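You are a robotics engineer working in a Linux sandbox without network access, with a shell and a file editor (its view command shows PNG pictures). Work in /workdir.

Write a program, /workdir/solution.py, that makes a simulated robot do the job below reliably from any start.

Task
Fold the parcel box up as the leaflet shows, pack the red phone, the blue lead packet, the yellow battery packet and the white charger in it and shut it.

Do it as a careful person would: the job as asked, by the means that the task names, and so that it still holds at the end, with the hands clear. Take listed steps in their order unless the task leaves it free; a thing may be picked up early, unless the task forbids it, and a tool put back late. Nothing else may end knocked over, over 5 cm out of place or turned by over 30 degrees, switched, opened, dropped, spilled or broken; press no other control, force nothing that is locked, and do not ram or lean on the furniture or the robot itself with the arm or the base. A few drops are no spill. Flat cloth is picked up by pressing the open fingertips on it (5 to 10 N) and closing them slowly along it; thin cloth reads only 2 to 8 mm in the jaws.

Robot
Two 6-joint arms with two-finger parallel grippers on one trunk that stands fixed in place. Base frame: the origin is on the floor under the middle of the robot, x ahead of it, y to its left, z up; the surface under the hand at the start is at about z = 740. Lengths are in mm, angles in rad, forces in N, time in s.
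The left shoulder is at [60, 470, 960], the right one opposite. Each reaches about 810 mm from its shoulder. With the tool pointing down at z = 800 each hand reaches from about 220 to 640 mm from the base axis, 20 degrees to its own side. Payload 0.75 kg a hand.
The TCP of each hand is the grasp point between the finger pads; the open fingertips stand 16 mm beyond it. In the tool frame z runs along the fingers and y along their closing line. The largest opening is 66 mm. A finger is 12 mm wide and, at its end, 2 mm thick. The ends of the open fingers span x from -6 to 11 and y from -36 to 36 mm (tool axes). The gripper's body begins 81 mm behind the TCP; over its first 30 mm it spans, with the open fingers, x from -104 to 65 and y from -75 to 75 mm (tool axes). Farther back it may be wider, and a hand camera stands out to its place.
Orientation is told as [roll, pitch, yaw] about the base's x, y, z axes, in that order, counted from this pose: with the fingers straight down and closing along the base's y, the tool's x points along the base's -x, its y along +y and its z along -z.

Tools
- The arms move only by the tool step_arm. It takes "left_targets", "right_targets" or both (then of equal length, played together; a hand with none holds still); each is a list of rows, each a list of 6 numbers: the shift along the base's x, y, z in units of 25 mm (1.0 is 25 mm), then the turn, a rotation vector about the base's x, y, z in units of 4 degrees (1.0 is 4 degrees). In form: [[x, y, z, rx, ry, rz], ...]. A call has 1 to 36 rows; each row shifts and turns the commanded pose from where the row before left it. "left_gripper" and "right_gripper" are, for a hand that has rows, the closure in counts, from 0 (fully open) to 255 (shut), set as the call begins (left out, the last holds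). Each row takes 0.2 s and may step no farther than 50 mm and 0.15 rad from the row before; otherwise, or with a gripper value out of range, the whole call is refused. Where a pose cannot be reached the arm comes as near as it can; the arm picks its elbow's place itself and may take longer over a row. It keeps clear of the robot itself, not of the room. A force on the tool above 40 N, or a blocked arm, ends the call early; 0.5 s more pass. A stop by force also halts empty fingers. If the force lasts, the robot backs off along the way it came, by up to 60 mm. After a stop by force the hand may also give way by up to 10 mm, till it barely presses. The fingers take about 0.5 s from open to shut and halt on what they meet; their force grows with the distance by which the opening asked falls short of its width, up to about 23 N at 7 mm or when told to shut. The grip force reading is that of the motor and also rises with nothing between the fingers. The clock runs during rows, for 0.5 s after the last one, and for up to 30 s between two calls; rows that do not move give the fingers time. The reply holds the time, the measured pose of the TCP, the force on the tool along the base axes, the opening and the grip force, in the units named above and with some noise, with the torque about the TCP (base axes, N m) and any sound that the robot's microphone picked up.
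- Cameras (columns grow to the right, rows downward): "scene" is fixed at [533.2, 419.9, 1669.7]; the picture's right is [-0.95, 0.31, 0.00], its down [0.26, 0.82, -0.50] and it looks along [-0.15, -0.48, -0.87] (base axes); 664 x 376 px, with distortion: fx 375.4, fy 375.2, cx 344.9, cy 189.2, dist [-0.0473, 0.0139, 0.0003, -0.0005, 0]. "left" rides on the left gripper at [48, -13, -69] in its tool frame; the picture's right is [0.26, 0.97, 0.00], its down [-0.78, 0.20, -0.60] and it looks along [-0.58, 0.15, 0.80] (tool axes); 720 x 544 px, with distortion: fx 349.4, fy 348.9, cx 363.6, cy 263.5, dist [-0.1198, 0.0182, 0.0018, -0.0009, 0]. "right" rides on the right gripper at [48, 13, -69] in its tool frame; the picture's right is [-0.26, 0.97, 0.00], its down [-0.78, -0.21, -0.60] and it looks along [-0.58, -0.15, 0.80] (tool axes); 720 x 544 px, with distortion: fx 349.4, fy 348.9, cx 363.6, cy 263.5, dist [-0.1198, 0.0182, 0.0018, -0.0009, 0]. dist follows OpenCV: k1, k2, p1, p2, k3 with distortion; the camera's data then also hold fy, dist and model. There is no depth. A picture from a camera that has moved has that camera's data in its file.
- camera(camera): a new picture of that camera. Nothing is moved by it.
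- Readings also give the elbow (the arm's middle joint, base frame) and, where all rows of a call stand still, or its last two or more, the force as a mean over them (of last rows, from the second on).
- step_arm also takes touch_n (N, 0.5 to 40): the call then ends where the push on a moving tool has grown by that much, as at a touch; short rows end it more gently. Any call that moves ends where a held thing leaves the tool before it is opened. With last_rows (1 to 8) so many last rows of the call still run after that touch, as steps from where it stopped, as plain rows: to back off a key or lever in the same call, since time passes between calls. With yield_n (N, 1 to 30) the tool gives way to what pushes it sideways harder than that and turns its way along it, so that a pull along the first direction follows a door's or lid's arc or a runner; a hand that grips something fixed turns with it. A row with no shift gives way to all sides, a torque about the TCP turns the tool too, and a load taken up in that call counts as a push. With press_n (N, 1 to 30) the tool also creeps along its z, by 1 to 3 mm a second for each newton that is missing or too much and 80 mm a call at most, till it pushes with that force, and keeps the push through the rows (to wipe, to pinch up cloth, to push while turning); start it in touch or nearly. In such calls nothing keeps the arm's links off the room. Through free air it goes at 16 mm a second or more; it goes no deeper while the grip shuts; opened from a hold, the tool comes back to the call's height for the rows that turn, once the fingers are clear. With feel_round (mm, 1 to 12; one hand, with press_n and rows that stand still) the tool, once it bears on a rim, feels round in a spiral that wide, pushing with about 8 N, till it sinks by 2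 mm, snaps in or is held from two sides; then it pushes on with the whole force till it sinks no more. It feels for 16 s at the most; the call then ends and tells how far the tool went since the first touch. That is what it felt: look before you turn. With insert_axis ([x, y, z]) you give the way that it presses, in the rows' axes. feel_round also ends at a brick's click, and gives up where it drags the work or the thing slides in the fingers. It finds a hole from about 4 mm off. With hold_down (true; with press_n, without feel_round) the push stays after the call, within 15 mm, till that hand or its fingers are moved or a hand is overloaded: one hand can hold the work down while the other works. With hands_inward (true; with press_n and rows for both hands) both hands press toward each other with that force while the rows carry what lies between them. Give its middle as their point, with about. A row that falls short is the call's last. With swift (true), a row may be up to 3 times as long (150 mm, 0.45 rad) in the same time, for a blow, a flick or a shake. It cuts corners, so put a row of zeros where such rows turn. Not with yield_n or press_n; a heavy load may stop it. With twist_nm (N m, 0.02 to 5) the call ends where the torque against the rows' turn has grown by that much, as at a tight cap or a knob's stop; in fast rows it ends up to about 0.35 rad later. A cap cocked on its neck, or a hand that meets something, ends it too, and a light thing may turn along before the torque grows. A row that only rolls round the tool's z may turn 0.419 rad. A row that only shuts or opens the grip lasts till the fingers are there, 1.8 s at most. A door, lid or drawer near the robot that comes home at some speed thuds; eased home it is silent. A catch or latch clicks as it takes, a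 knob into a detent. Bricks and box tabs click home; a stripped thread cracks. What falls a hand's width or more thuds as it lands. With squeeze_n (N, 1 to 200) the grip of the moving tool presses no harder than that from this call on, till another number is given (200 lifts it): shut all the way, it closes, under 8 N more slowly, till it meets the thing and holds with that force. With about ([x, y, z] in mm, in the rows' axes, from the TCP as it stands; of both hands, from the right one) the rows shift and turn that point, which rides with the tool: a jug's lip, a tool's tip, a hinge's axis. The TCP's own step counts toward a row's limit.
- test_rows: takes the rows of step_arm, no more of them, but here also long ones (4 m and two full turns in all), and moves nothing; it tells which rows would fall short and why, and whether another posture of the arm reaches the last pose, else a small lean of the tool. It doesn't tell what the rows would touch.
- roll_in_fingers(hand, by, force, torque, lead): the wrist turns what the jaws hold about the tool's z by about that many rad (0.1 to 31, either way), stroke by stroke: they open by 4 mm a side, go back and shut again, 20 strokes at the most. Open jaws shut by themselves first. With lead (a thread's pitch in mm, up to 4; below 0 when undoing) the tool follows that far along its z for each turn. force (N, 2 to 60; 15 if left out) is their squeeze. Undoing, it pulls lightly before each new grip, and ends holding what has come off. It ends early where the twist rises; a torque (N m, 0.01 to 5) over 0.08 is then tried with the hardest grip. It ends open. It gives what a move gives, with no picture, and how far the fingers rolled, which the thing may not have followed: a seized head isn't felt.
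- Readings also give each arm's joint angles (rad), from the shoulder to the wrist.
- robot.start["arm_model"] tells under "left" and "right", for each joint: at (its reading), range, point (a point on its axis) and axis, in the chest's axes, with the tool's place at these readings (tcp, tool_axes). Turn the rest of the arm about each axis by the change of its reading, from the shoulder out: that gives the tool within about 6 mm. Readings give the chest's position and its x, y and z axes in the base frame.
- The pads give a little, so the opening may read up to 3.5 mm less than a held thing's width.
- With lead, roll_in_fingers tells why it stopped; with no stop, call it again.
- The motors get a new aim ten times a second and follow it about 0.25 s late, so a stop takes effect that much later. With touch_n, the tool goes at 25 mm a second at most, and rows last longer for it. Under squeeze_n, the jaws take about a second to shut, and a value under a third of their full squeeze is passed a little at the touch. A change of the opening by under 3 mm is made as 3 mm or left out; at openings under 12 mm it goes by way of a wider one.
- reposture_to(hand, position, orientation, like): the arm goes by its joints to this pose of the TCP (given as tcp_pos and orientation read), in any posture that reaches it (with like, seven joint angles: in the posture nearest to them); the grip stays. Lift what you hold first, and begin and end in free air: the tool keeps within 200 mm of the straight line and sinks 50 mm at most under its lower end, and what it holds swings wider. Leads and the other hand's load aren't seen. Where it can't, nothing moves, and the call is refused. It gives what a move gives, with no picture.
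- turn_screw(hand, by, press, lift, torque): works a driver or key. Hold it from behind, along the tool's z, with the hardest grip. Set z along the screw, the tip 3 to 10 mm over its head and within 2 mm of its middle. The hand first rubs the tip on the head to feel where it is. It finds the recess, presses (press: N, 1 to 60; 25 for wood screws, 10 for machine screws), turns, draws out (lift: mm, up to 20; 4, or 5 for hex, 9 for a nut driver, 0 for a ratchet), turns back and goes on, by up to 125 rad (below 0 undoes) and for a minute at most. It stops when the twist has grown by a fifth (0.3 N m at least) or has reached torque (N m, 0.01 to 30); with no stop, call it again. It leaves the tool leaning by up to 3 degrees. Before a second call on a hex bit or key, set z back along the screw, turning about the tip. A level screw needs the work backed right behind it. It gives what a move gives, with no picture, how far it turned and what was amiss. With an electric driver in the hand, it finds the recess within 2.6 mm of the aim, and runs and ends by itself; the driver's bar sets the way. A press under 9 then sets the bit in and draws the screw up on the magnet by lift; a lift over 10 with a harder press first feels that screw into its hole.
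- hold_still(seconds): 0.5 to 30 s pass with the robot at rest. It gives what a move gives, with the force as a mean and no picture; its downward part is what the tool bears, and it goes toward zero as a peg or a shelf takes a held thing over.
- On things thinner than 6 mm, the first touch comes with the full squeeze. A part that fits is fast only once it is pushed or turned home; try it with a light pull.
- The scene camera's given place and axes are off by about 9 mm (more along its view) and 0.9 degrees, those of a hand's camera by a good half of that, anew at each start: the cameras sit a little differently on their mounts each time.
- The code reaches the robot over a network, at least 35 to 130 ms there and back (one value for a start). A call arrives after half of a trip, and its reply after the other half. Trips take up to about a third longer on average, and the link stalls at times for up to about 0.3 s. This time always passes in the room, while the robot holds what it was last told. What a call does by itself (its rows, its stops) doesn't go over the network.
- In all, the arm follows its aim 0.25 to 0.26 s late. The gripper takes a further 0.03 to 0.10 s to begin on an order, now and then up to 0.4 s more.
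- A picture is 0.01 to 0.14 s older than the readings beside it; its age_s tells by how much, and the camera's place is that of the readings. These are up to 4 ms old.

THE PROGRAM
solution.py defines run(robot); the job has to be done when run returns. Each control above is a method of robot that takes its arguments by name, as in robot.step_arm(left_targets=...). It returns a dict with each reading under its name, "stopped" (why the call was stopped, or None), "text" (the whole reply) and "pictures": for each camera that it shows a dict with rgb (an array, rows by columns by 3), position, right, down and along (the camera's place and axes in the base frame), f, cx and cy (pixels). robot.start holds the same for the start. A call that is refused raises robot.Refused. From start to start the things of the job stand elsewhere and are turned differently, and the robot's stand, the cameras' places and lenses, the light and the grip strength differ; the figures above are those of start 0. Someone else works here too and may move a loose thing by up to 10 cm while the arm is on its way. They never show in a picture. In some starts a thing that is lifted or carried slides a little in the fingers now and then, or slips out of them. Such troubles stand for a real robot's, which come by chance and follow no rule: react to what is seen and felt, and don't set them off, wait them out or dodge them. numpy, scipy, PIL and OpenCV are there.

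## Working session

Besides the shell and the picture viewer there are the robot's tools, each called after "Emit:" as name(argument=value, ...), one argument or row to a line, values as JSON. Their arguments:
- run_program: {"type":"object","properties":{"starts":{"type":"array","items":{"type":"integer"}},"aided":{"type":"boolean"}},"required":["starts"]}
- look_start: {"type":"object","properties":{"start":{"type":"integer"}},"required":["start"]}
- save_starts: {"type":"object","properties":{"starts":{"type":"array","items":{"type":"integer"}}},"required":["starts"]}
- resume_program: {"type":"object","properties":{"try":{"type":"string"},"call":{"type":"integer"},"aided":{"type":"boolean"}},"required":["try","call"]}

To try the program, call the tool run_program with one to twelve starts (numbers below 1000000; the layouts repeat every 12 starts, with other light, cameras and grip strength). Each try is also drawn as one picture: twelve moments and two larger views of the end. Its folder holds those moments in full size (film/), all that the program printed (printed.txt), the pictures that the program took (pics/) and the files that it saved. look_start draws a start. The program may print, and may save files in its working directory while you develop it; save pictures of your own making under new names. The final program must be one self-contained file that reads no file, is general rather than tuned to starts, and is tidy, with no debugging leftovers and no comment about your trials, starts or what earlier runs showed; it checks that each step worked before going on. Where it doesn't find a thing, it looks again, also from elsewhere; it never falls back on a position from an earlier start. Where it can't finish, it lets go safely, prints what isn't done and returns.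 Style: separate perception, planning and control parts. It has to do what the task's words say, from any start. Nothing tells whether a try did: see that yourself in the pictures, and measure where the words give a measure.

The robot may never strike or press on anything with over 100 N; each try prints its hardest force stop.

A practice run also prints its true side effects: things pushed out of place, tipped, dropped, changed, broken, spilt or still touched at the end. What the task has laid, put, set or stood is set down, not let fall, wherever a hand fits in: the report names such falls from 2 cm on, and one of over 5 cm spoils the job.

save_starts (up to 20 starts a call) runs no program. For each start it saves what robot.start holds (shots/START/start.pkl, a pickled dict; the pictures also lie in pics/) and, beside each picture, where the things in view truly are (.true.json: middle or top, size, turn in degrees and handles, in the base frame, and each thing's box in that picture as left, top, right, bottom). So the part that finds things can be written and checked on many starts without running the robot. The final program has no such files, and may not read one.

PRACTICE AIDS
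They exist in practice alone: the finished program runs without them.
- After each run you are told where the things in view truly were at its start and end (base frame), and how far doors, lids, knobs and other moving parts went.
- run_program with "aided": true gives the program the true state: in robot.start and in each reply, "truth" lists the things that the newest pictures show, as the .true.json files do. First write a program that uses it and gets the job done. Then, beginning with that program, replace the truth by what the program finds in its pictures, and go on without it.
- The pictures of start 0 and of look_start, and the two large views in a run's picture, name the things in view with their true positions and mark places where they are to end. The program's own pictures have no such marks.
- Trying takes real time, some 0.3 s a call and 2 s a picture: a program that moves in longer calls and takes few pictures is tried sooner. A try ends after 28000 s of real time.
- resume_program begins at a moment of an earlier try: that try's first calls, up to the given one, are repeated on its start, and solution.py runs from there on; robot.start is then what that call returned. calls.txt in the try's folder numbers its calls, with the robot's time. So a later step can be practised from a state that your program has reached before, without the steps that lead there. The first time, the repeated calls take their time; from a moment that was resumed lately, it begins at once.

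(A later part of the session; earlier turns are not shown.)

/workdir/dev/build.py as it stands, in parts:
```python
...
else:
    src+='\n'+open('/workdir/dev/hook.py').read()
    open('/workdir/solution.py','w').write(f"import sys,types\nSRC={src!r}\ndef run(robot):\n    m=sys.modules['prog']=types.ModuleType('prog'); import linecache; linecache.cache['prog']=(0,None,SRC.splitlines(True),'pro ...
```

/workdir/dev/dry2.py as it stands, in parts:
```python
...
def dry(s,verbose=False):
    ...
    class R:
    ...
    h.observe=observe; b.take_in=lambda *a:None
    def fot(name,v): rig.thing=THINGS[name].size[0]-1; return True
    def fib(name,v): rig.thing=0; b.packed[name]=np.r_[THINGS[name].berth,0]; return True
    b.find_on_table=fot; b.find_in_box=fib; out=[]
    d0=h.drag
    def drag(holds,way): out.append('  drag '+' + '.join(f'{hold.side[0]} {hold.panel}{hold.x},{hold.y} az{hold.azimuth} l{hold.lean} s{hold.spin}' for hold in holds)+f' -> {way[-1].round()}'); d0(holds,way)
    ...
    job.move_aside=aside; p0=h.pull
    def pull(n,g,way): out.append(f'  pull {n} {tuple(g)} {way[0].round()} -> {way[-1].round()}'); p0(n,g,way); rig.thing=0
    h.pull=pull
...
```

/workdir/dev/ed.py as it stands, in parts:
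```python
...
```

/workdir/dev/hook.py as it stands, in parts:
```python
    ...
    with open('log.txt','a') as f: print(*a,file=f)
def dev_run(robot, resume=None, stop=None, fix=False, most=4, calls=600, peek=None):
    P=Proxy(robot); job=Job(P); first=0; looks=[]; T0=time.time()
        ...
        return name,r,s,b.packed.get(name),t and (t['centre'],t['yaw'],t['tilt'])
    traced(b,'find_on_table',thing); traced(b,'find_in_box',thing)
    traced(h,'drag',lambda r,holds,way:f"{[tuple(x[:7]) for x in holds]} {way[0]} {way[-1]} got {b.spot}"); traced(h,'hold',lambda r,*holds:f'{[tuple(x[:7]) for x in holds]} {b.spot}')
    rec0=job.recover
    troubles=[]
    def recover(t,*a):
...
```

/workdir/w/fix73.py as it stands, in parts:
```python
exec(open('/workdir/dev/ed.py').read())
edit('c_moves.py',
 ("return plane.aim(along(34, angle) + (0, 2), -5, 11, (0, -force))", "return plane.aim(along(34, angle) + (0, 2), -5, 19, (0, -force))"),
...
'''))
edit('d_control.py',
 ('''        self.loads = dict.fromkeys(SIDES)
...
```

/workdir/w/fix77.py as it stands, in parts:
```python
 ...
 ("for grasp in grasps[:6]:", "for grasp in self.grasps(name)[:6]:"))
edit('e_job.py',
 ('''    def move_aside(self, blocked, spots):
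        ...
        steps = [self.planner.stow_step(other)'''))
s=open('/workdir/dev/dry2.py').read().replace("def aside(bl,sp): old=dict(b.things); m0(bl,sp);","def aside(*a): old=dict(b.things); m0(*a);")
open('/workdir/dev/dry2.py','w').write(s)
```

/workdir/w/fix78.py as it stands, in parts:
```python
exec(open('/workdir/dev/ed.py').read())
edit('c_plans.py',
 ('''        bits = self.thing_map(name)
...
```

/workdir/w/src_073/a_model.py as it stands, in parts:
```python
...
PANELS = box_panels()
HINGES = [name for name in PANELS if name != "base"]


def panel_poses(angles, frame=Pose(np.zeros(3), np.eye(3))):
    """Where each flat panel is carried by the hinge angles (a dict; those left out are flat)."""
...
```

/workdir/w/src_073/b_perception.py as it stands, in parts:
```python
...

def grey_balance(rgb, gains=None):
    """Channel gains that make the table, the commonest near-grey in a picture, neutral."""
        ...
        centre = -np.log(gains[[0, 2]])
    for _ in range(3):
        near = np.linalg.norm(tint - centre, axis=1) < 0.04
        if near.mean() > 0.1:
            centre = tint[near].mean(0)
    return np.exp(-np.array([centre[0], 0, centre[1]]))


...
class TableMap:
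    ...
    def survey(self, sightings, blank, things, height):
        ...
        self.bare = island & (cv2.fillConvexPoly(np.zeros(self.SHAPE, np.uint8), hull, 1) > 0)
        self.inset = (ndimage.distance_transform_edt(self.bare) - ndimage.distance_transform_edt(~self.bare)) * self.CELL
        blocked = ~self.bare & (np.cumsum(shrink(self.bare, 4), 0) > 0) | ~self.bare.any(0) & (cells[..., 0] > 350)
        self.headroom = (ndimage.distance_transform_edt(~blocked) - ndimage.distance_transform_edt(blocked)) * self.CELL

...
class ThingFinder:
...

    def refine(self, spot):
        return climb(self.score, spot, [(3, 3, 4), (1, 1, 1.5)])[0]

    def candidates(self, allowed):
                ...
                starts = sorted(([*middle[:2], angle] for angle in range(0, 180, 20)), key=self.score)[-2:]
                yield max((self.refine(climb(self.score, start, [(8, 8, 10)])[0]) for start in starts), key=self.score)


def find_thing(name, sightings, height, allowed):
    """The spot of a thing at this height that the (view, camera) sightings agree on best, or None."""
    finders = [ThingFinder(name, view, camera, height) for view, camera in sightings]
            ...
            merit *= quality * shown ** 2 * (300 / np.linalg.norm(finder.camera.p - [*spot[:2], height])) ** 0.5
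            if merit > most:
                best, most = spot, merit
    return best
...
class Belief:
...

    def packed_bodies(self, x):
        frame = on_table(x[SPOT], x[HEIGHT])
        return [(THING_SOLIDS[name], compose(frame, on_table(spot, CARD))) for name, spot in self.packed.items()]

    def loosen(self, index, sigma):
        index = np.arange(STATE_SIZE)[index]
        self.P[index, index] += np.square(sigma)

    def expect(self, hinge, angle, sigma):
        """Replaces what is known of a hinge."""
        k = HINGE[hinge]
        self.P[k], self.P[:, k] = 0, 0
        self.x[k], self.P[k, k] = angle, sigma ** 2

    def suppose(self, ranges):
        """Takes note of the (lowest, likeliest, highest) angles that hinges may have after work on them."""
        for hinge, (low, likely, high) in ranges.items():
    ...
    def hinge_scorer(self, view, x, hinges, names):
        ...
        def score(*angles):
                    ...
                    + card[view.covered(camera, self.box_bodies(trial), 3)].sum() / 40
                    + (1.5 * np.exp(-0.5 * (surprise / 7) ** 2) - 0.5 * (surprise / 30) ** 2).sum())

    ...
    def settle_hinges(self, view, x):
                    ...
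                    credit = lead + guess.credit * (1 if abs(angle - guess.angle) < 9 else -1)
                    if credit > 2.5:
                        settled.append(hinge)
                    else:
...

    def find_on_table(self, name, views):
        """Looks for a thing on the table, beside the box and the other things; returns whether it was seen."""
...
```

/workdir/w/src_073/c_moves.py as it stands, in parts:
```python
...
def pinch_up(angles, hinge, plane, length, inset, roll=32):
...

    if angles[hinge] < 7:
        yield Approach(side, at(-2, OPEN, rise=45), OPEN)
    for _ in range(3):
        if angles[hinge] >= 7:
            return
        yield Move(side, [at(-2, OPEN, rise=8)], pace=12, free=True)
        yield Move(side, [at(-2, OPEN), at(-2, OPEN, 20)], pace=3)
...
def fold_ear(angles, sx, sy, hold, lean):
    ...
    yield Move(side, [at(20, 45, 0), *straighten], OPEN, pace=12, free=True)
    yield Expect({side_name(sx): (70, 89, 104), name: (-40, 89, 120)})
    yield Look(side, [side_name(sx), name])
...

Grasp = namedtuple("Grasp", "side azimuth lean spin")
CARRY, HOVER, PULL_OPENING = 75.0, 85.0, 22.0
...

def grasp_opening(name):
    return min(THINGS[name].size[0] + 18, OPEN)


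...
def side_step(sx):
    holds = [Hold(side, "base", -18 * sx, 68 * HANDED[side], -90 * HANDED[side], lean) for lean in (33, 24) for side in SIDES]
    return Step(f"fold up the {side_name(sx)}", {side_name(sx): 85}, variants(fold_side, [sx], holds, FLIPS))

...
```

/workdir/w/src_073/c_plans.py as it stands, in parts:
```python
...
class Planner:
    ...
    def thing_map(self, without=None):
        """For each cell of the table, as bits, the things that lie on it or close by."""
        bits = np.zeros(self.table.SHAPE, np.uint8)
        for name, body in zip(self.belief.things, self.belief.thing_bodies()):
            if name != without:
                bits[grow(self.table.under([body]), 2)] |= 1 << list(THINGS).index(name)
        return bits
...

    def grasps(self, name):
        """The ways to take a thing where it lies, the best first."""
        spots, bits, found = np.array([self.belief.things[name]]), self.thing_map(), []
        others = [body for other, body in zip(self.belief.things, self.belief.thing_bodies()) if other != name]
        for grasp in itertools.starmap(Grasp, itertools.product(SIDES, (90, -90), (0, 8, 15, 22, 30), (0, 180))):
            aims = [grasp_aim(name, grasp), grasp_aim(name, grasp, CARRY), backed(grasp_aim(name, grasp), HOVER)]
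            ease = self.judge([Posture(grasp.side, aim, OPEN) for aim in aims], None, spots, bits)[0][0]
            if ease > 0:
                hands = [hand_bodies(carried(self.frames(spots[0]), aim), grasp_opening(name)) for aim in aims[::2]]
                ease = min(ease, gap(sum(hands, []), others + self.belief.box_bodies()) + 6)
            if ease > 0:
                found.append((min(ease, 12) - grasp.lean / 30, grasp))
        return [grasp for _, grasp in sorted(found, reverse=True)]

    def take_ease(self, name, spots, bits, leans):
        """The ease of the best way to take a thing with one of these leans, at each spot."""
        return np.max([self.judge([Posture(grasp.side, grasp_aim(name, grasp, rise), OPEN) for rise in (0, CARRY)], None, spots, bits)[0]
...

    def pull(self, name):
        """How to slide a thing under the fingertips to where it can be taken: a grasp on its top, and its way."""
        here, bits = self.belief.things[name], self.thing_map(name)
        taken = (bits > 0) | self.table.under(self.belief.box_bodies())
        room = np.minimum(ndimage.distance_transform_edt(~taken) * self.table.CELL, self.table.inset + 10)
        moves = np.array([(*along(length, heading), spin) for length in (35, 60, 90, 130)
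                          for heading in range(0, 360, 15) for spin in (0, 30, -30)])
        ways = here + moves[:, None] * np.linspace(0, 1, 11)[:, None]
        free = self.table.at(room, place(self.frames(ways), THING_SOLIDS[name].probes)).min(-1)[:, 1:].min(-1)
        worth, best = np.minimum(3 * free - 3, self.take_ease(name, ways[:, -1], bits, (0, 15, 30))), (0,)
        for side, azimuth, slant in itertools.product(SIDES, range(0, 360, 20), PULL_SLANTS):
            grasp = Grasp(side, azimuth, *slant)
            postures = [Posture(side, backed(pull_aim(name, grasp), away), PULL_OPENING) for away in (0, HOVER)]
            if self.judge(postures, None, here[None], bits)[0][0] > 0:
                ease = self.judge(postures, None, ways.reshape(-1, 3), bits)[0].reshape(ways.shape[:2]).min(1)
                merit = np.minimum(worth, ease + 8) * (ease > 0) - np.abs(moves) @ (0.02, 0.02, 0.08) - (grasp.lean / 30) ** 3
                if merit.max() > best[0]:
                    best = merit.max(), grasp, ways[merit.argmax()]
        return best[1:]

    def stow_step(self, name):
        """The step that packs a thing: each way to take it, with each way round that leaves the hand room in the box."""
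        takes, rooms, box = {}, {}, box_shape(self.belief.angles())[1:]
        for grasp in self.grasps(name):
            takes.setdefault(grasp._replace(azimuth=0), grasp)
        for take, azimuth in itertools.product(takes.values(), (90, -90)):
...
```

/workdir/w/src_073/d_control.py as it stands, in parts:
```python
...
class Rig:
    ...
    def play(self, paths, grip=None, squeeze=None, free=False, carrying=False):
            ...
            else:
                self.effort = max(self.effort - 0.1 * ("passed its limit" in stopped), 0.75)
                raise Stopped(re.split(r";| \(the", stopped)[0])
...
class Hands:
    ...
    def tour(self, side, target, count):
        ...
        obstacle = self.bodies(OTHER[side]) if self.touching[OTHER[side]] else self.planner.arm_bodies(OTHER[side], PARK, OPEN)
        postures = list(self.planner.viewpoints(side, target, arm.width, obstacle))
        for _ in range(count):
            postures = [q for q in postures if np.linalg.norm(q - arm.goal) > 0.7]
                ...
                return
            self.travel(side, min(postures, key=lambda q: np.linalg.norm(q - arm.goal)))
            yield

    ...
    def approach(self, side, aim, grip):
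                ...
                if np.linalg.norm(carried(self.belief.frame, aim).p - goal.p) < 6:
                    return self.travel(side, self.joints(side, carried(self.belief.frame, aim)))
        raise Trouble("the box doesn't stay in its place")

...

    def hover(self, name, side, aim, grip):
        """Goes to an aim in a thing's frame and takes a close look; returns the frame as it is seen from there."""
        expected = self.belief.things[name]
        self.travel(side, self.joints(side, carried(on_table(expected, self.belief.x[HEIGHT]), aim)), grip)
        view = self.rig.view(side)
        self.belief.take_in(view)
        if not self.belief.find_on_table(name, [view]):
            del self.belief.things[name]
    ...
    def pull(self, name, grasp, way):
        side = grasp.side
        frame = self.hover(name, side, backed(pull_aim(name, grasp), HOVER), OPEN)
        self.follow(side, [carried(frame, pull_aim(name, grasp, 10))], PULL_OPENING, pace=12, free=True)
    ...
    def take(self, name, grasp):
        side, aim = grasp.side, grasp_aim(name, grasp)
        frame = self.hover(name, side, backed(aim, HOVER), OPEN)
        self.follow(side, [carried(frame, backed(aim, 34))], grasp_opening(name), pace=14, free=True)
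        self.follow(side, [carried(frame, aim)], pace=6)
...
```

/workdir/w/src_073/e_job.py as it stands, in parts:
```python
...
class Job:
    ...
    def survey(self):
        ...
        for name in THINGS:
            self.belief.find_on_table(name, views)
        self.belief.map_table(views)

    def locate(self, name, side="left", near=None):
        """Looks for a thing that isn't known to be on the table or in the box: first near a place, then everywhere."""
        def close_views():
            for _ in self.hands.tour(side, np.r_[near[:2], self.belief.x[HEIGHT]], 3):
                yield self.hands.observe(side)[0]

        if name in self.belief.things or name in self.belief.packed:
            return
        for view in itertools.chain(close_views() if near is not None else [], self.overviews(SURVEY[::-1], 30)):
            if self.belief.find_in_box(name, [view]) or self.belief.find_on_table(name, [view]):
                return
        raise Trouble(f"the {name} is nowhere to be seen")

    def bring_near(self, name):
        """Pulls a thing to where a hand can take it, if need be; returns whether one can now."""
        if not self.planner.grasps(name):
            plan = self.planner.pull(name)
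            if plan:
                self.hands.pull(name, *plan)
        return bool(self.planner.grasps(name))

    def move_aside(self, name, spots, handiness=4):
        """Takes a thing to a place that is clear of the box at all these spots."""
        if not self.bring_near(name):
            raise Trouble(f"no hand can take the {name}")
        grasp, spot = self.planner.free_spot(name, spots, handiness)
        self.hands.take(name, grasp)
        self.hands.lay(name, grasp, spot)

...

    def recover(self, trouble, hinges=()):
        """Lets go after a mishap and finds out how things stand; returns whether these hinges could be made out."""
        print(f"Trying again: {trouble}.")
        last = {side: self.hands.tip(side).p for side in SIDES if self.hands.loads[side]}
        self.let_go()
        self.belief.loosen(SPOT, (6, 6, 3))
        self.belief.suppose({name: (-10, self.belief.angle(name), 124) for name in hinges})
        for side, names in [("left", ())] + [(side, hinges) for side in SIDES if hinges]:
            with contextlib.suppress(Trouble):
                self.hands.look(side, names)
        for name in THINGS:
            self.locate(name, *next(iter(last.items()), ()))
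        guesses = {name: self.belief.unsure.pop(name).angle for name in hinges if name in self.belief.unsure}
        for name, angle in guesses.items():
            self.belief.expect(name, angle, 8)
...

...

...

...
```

```bash
cd /workdir && cat > w/e1.py <<'EOF'
exec(open('/workdir/dev/ed.py').read())
edit('a_model.py',('HINGES = [name for name in PANELS if name != "base"]\n','HINGES = [name for name in PANELS if name != "base"]\n# The lowest angle that a hinge can get to: only the ears can swing outward.\nLOWEST = {name: -110 if name.endswith("ear") else -10 for name in HINGES}\n'))
edit('b_perception.py',
 ('''    def refine(self, spot):
        return climb(self.score, spot, [(3, 3, 4), (1, 1, 1.5)])[0]
''','''    def refine(self, spot, steps=((3, 3, 4), (1, 1, 1.5))):
        for step in steps:
            spot = climb(self.score, spot, [step], yaw(spot[2]).T)[0]
        return spot
'''),
 ('self.refine(climb(self.score, start, [(8, 8, 10)])[0]) for start','self.refine(self.refine(start, [(8, 8, 10)])) for start'),
 ('''def find_thing(name, sightings, height, allowed):
    """The spot of a thing at this height that the (view, camera) sightings agree on best, or None."""''',
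  '''def find_thing(name, sightings, height, allowed, expected=None):
    """The spot of a thing at this height that the (view, camera) sightings agree on best, or None.

    Less is asked of a match near the spot at which the thing is expected."""'''),
 ('''            if merit > most:
''','''            merit *= 3 if expected is not None and np.hypot(*(spot - expected)[:2]) < 20 else 1
            if merit > most:
'''),
 ('- 0.5 * (surprise / 30) ** 2).sum())','- np.minimum(0.5 * (surprise / 30) ** 2, 4)).sum())'),
 ('''                    if credit > 2.5:
''','''                    borne = self.support(view, x, [hinge])[1]
                    if credit > 2.5 and borne.sum() + 3 > 0.4 * len(borne):
'''),
 ('''    def packed_bodies(self, x):
        frame = on_table(x[SPOT], x[HEIGHT])
        return [(THING_SOLIDS[name], compose(frame, on_table(spot, CARD))) for name, spot in self.packed.items()]
''','''    def packed_bodies(self, x):
        frame = on_table(x[SPOT], x[HEIGHT])
        return [(THING_SOLIDS[name], compose(frame, on_table(spot, CARD))) for name, spot in self.packed.items()]

    def other_bodies(self, name):
        """All the things but this one, loose or packed."""
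        return [body for other, body in zip(self.things, self.thing_bodies()) if other != name] + self.packed_bodies(self.x)

    def in_box(self, spot):
        frame = self.frame
        return (np.abs((spot[:2] - frame.p[:2]) @ frame.R[:2, :2]) < (SIDE_X, BACK_Y)).all()

    def count_as_packed(self, name):
        spot, frame = self.things.pop(name), self.frame
        self.packed[name] = np.r_[(spot[:2] - frame.p[:2]) @ frame.R[:2, :2], spot[2] - self.spot[2]]
'''))
s=open('/workdir/src/b_perception.py').read()
s=s[:s.index('    def find_on_table(')]+'''    def find(self, name, views):
        """Looks for a loose thing on the table or on the floor of the box; returns whether it was seen."""
        others, sightings, expected = self.other_bodies(name), self.sightings(views), self.things.get(name)

        def allowed(point):
            free = all(solid.distance((point * [1, 1, 0] + [0, 0, pose.p[2]] - pose.p) @ pose.R) > 8 for solid, pose in others)
            return free and self.table.at(self.table.inset, point) > -50

        spot = find_thing(name, sightings, self.x[HEIGHT], allowed, expected)
        if spot is not None and self.in_box(spot):
            spot = find_thing(name, sightings, self.x[HEIGHT] + CARD, allowed, spot)
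        if spot is not None:
            before = self.things.get(name, spot)[2]
            self.things[name] = np.r_[spot[:2], before + wrap(2 * (spot[2] - before)) / 2]
        return spot is not None
'''
open('/workdir/src/b_perception.py','w').write(s)
edit('c_moves.py',
 ('''    if angles[hinge] < 7:
        yield Approach(side, at(-2, OPEN, rise=45), OPEN)
    for _ in range(3):
        if angles[hinge] >= 7:
            return
''','''    for _ in range(3):
        if angles[hinge] < 7:
            yield Approach(side, at(-2, OPEN, rise=45), OPEN)
        if angles[hinge] >= 7:
            return
'''),
 ('name: (-40, 89, 120)})','name: (LOWEST[name], 89, 120)})'),
 ('variants(fold_side, [sx], holds, FLIPS))','variants(fold_side, [sx], holds, FLIPS), False)'),
 ('Grasp = namedtuple("Grasp", "side azimuth lean spin")','# Play is how much wider than the thing the fingers are as they come down.\nGrasp = namedtuple("Grasp", "side azimuth lean spin play", defaults=(18,))'),
 ('''def grasp_opening(name):
    return min(THINGS[name].size[0] + 18, OPEN)
''','''def hover_aim(name, aim):
    """From where the hand's camera sees all of a thing: back along the fingers and, for a long one, along it."""
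    return backed(aim._replace(p=aim.p + max(THINGS[name].size[1] / 2 - 32, 0) * aim.R[:, 0]), HOVER)


def grasp_opening(name, grasp):
    return min(THINGS[name].size[0] + grasp.play, OPEN)
'''))
edit('c_plans.py',
 ('''        """For each cell of the table, as bits, the things that lie on it or close by."""''','''        """For each cell of the table, as bits, the things that lie on it or close by, outside the box."""'''),
 ('            if name != without:\n','            if name != without and not self.belief.in_box(self.belief.things[name]):\n'))
between('c_plans.py','    def grasps(self, name):','    def take_ease(','''    def grasps(self, name):
        """The ways to take a thing where it lies, the best first. The fingers open as wide as there is room for."""
        spots, bits, found = np.array([self.belief.things[name]]), self.thing_map(), []
        frame, others = self.frames(spots[0]), self.belief.other_bodies(name) + self.belief.box_bodies()[1:]
        for grasp in itertools.starmap(Grasp, itertools.product(SIDES, (90, -90), (0, 8, 15, 22, 30), (0, 180))):
            aims = [grasp_aim(name, grasp), grasp_aim(name, grasp, CARRY), hover_aim(name, grasp_aim(name, grasp))]
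            ease = self.judge([Posture(grasp.side, aim, OPEN) for aim in aims], None, spots, bits)[0][0]
            for grasp in (grasp._replace(play=play) for play in (18, 12, 8) if ease > 0):
                hands = [hand_bodies(carried(frame, aim), grasp_opening(name, grasp)) for aim in (aims[0], backed(aims[0], 34), aims[2])]
                room = gap(sum(hands, []), others)
                if room > 1 or grasp.play == 8 and room > -6:
                    found.append((min(ease, room + 6, 12) - grasp.lean / 30 + grasp.play / 5, grasp))
                    break
        return [grasp for _, grasp in sorted(found, reverse=True)]

''')
between('c_plans.py','    def pull(self, name):','    def stow_step(','''    def pull(self, name):
        """How to slide a thing under the fingertips to where it can be taken: a grasp on its top, and its way.

        It keeps away from the box and from the other things if it can, and always stays on the table."""
        here, bits = self.belief.things[name], self.thing_map(name)
        room = signed_distance(~((bits > 0) | grow(self.table.under(self.belief.box_bodies()), 2))) * self.table.CELL
        moves = np.array([(*along(length, heading), spin) for length in (20, 40, 65, 95, 130)
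                          for heading in range(0, 360, 15) for spin in (0, 30, -30)])
        ways = here + moves[:, None] * np.linspace(0, 1, 11)[:, None]
        points = place(self.frames(ways), THING_SOLIDS[name].probes)
        free, inset = (self.table.at(grid, points).min(-1) for grid in (room, self.table.inset))
        handy = self.take_ease(name, ways[:, -1], bits, (0, 15, 30))
        fit = (handy > 0) & (free[:, 1:].min(-1) > -16) & (free[:, -1] > -11) & (inset.min(-1) >= np.minimum(inset[:, 0] - 5, -8))
        worth, best = np.minimum(handy, 2 * free[:, 1:].min(-1)) - np.abs(moves) @ (0.02, 0.02, 0.08), (-np.inf,)
        for side, azimuth, slant in itertools.product(SIDES, range(0, 360, 20), PULL_SLANTS):
            grasp = Grasp(side, azimuth, *slant)
            pressing, hovering = (Posture(side, aim, PULL_OPENING) for aim in (pull_aim(name, grasp), hover_aim(name, pull_aim(name, grasp))))
            if fit.any() and self.judge([pressing, hovering], None, here[None], bits)[0][0] > 0:
                ease = self.judge([pressing], None, ways.reshape(-1, 3), bits)[0].reshape(ways.shape[:2]).min(1)
                merit = np.where(fit & (ease > 0), worth + np.minimum(ease - 8, 0) - (grasp.lean / 30) ** 3, -np.inf)
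                if merit.max() > best[0]:
                    best = merit.max(), grasp, ways[merit.argmax()]
        return best[1:]

''')
edit('b_perception.py',
 ('def grey_balance(','''def signed_distance(mask):
    """How far each cell lies within the mask; below zero outside it."""
    return ndimage.distance_transform_edt(mask) - ndimage.distance_transform_edt(~mask)


def grey_balance('''),
 ('(ndimage.distance_transform_edt(self.bare) - ndimage.distance_transform_edt(~self.bare)) * self.CELL','signed_distance(self.bare) * self.CELL'),
 ('(ndimage.distance_transform_edt(~blocked) - ndimage.distance_transform_edt(blocked)) * self.CELL','signed_distance(~blocked) * self.CELL'))
edit('d_control.py',
 ('"passed its limit" in stopped), 0.75)','"passed its limit" in stopped), 0.6)'),
 ('''        postures = list(self.planner.viewpoints(side, target, arm.width, obstacle))
''','''        grip = None if self.loads[side] else OPEN
        postures = list(self.planner.viewpoints(side, target, grip or arm.width, obstacle))
'''),
 ('key=lambda q: np.linalg.norm(q - arm.goal)))\n','key=lambda q: np.linalg.norm(q - arm.goal)), grip)\n'),
 ('self.joints(side, carried(self.belief.frame, aim)))\n','self.joints(side, carried(self.belief.frame, aim)), grip)\n'),
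 ('''    def hover(self, name, side, aim, grip):
        """Goes to an aim in a thing's frame and takes a close look; returns the frame as it is seen from there."""
        expected = self.belief.things[name]
        self.travel(side, self.joints(side, carried(on_table(expected, self.belief.x[HEIGHT]), aim)), grip)
''','''    def hover(self, name, side, aim):
        """Goes near an aim in a thing's frame and takes a close look; returns the frame as it is seen from there."""
        expected = self.belief.things[name]
        self.travel(side, self.joints(side, carried(on_table(expected, self.belief.x[HEIGHT]), hover_aim(name, aim))), OPEN)
'''),
 ('self.belief.find_on_table(name, [view])','self.belief.find(name, [view])'),
 ('self.hover(name, side, backed(pull_aim(name, grasp), HOVER), OPEN)','self.hover(name, side, pull_aim(name, grasp))'),
 ('self.hover(name, side, backed(aim, HOVER), OPEN)','self.hover(name, side, aim)'),
 ('grasp_opening(name), pace=14','grasp_opening(name, grasp), pace=14'))
edit('e_job.py',('self.belief.find_on_table(name, views)','self.belief.find(name, views)'))
between('e_job.py','    def locate(','    def move_aside(','''    def locate(self, name, side="left", near=None):
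        """Looks for a thing whose place isn't known: first near a place, if one is given, then everywhere."""
        def close_views():
            for _ in itertools.chain([None], self.hands.tour(side, np.r_[near[:2], self.belief.x[HEIGHT]], 3)):
                yield self.hands.observe(side)[0]

        if name in self.belief.things or name in self.belief.packed:
            return
        views = itertools.chain(close_views() if near is not None else [], self.overviews(SURVEY[::-1], 30))
        if not any(self.belief.find(name, [view]) for view in views):
            raise Trouble(f"the {name} is nowhere to be seen")

    def bring_near(self, name):
        """Pulls a thing to where a hand can take it, if need be; returns whether one can now."""
        for _ in range(3):
            plan = not self.planner.grasps(name) and self.planner.pull(name)
            if not plan:
                break
            self.hands.pull(name, *plan)
            self.locate(name, plan[0].side, self.belief.things.pop(name))
        return bool(self.planner.grasps(name))

    def out_of_reach(self, name):
        """The trouble with a thing that no hand can take. Its place is forgotten, so that it is looked for anew."""
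        del self.belief.things[name]
        return Trouble(f"no hand can take the {name}")

''')
between('e_job.py','    def recover(','    def let_go(','''    def recover(self, trouble, hinges=()):
        """Lets go after a mishap and finds out how things stand; returns whether these hinges could be made out."""
        print(f"Trying again: {trouble}.")
        last = {side: self.hands.tip(side).p for side in SIDES if self.hands.loads[side]}
        self.let_go()
        self.belief.loosen(SPOT, (6, 6, 3))
        self.belief.suppose({name: (LOWEST[name], self.belief.angle(name), 124) for name in hinges})
        for side, names in [("left", ())] + [(side, hinges) for side in SIDES if hinges]:
            with contextlib.suppress(Trouble):
                self.hands.look(side, names)
        for name in THINGS:
            with contextlib.suppress(Trouble):
                self.locate(name, *next(iter(last.items()), ()))
        guesses = {name: self.belief.unsure.pop(name).angle for name in hinges if name in self.belief.unsure}
        for name, angle in guesses.items():
            self.belief.expect(name, angle, 8)
        self.hands.angles.update(guesses)
        return not guesses

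    def ready(self, steps):
        """Arranges all for the first of these steps, in spite of mishaps; returns its script."""
        for _ in range(6):
            try:
                return self.arrange(steps)
            except Trouble as trouble:
                self.recover(trouble)
        return self.arrange(steps)

    def fold(self, steps):
        """Does the first of these steps."""
        step, self.rig.effort = steps[0], 1.0
        for attempt in range(7):
            script = self.ready(steps)
            try:
                self.hands.perform(script(self.hands.angles))
            except Trouble as trouble:
                if not (self.recover(trouble, list(step.least)) and step.angles_tell):
                    continue
            if all(self.belief.angle(name) >= least - min(3 * attempt, 6) for name, least in step.least.items()):
                return
        raise Trouble(f"could not {step.name}")

    def pack_next(self):
        """Packs the first thing that can be taken; one that only a slanting hand reaches is first laid nearer.

        A thing that has fallen into the box comes first: it is taken up again and set down in its place."""
        for name in THINGS:
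            self.locate(name)
        things = self.belief.things
        waiting = sorted((name for name in THINGS if name in things), key=lambda name: not self.belief.in_box(things[name]))
        if self.belief.in_box(things[waiting[0]]) and not self.planner.grasps(waiting[0]):
            print(f"The {waiting[0]} has fallen into the box and can't be taken up again; it stays as it lies.")
            return self.belief.count_as_packed(waiting[0])
        name = next((name for name in waiting if self.bring_near(name)), None)
        if name is None:
            raise self.out_of_reach(waiting[0])
        if all(grasp.lean > 15 for grasp in self.planner.grasps(name)):
            self.move_aside(name, [self.belief.spot], 30)
        steps = [self.planner.stow_step(other) for other in sorted(waiting, key=name.__ne__)]
        if not steps[0].options:
            raise self.out_of_reach(name)
        self.hands.perform(self.arrange([step for step in steps if step.options])(self.hands.angles))
        side = min(SIDES, key=lambda side: np.linalg.norm(self.hands.tip(side).p - self.belief.frame.p))
        self.locate(name, side, self.belief.frame.p)
        if self.belief.in_box(things[name]):
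            self.belief.count_as_packed(name)

    def pack(self):
        self.let_go()
        for _ in range(18):
            try:
                self.pack_next()
            except Trouble as trouble:
                self.recover(trouble)
            if len(self.belief.packed) == len(THINGS):
                return
        raise Trouble("could not pack the " + " and the ".join(name for name in THINGS if name not in self.belief.packed))

''')
edit('e_job.py',('''            raise Trouble(f"no hand can take the {name}")
        grasp, spot''','''            raise self.out_of_reach(name)
        grasp, spot'''),
 ('''        for side in SIDES * 2:
            with contextlib.suppress(Stopped):''','''        for side in SIDES * 2:
            with contextlib.suppress(Trouble):'''))
EOF
python w/e1.py && sed -i "s/traced(b,'find_on_table',thing); traced(b,'find_in_box',thing)/traced(b,'find',thing)/" dev/hook.py && python - <<'EOF'
p='/workdir/dev/dry2.py'; s=open(p).read()
a=s.index("    def fot("); b=s.index("    d0=h.drag")
s=s[:a]+'''    last={}
    def find(name,v):
        if name in b.things: rig.thing=THINGS[name].size[0]-1
        else: rig.thing=0; b.things[name]=last.pop(name) if name in last else np.r_[place(b.frame,[np.r_[THINGS[name].berth,0]])[0,:2],b.spot[2]]
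        return True
    b.find=find; out=[]
'''+s[b:]
s=s.replace("p0(n,g,way); rig.thing=0","p0(n,g,way); rig.thing=0; last[n]=b.things[n]")
open(p,'w').write(s)
EOF
grep -n "find_on_table\|find_in_box" dev/*.py | cut -c1-100; python dev/build.py final; python dev/t1.py; python dev/t2.py
```

```text
[ 300.9 -149.   114.9] {'red phone': array([635.3, 119.8, 115.5]), 'blue lead packet': array([553.9, 200.2,  30. ]), 'yellow battery packet': array([ 607.6, -123.7,  152. ]), 'white charger': array([527.3,  48.4,  28.5])}
(639, 120, 115) 0 (Grasp(side='left', azimuth=240, lean=35, spin=0, play=18), array([610.7,  91.7,  85. ])) 0.44196033477783203
(619, 112, 111) 0 (Grasp(side='left', azimuth=240, lean=25, spin=0, play=18), array([613.8,  92.7,  81. ])) 0.6287546157836914
(630, 116, 100) 0 (Grasp(side='left', azimuth=260, lean=35, spin=0, play=18), array([610.7, 121.2, 100. ])) 0.4436068534851074
(639, 120, 125) 0 (Grasp(side='left', azimuth=240, lean=35, spin=0, play=18), array([621.7, 110. ,  95. ])) 0.4338235855102539
074_start24 [635.3 119.8 115.5] ([639.0, 120.0, 748.0], 115.0) [(array([634., 120., 114.]), array([1., 1.]), np.float64(5539.9))] 5448.7
074_start29 [301.7 155.4  80. ] ([316.0, 163.0, 748.0], -101.0) [(array([321., 161.,  80.]), array([1., 1.]), np.float64(5903.3))] 2059.25
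074_start34 [376.2 123.   84. ] ([302.0, 180.0, 748.0], -92.0) [(array([304., 179.,  84.]), array([1. , 0.4]), np.float64(4574.9))] -7286.85
```

```bash
cd /workdir && python - <<'EOF'
exec(open('/workdir/dev/ed.py').read())
edit('e_job.py',('''        for side in SIDES * 2:
            with contextlib.suppress(Trouble):''','''        for side in SIDES * 2:
            with contextlib.suppress(Stopped):'''))
EOF
python dev/build.py final; for s in "0 1 2 3 4 5" "6 7 8 9 10 11"; do OMP_NUM_THREADS=1 python dev/dry2.py $s > w/dry_${s:0:1}.txt 2>&1 & done; wait; cat w/dry_0.txt w/dry_6.txt | grep -v "  drag" | cut -c1-170
```

```text
== 0 [ 300. -148.  115.] calls 367 rows 4245 pics 93 t53
  pull red phone ('left', 200, 35, 180, 18) [638. 121. 116.] -> [619. 116.  86.]
  aside red phone [638. 121. 116.] -> [640. 240.  30.]
  aside blue lead packet [549. 208.  30.] -> [660. 340.  60.]
  aside yellow battery packet [ 607. -122.  151.] -> [ 300. -480.    0.]
  aside white charger [527.  48.  28.] -> [540. 240.  90.]
== 1 [442. -50. 190.] calls 310 rows 3490 pics 85 t35
== 2 [356. -37. 162.] calls 352 rows 3916 pics 92 t38
  aside red phone [319. 237.  72.] -> [360. 480. 120.]
  aside yellow battery packet [575. 292.  94.] -> [600. 320.  60.]
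  aside white charger [442. 218. 138.] -> [520. 400. 150.]
== 3 [ 404. -123.  206.] calls 324 rows 3597 pics 86 t34
  aside red phone [285. 128.  68.] -> [320. 360.  60.]
  aside yellow battery packet [459. 171. 153.] -> [460. 380. 120.]
== 4 [417. -31. 153.] calls 306 rows 3518 pics 83 t22
== 5 [ 349. -114.  190.] calls 340 rows 3708 pics 89 t33
  aside yellow battery packet [460. 106.  34.] -> [480. 180.  60.]
  aside red phone [319. 161.  78.] -> [460. 300. 120.]
  aside yellow battery packet [480. 180.  60.] -> [600. 340.  60.]
== 6 [ 348. -172.  182.] calls 320 rows 3583 pics 84 t34
  aside red phone [325. 131. 112.] -> [460. 260.  90.]
  aside yellow battery packet [516. 135.  78.] -> [600. 300. 120.]
== 7 [380.  -5. 188.] calls 300 rows 3391 pics 83 t23
== 8 [ 385. -166.  166.] calls 355 rows 4006 pics 91 t41
  aside red phone [424.  98.  76.] -> [600. 360.  60.]
  aside blue lead packet [431. 278.  22.] -> [300. 420.   0.]
  pull yellow battery packet ('left', 140, 15, 0, 18) [567. 117. 138.] -> [502. 117. 138.]
  aside yellow battery packet [567. 117. 138.] -> [460. 400.  90.]
  aside white charger [278. 235.  38.] -> [660. 240. 270.]
== 9 [439. -56. 178.] calls 315 rows 3595 pics 85 t27
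  aside red phone [356. 245.  60.] -> [360. 300.   0.]
== 10 [ 450. -157.  210.] calls 313 rows 3422 pics 85 t29
  aside red phone [377. 120.  84.] -> [380. 360.  90.]
== 11 [ 430. -115.  178.] calls 322 rows 3598 pics 85 t30
  aside red phone [401. 222.  88.] -> [440. 260.  90.]
  aside yellow battery packet [575. 162. -12.] -> [440. 380.   0.]
```

```bash
cd /workdir && python - <<'EOF'
p='/workdir/dev/hook.py'; s=open(p).read()
s=s.replace("calls=600, peek=None):","calls=600, peek=None, drop=None):")
s=s.replace("    rec0=job.recover\n",'''    if drop is not None:
        rng=np.random.default_rng(int(abs(robot.start['left_tcp_pos'][0]*10+robot.start['right_tcp_pos'][1]*1000))); victims=[list(THINGS)[k] for k in rng.permutation(4)[:drop]]; app0=h.approach
        def approach(side,aim,grip):
            app0(side,aim,grip)
            if h.loads[side] and h.taken[side][0] in victims:
                victims.remove(h.taken[side][0]); load=h.loads[side]; off=np.r_[rng.normal(0,1,2)*rng.choice([0,12,25]),15]; a=h.aimed(side); a=Aim(a.p+off,a.R,np.zeros(3),np.zeros(3))
                h.follow(side,[a],free=True); h.follow(side,[a],OPEN,wait=.6,free=True); h.follow(side,[a],SHUT,wait=.6,free=True); h.loads[side]=load
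                LOG('FORCED DROP',h.taken[side][0],off@b.frame.R); raise Stopped('forced drop')
        h.approach=approach
    rec0=job.recover
''')
open(p,'w').write(s)
EOF
python dev/build.py dev 'most=12,calls=1000,drop=1'
```

```text
(no output)
```

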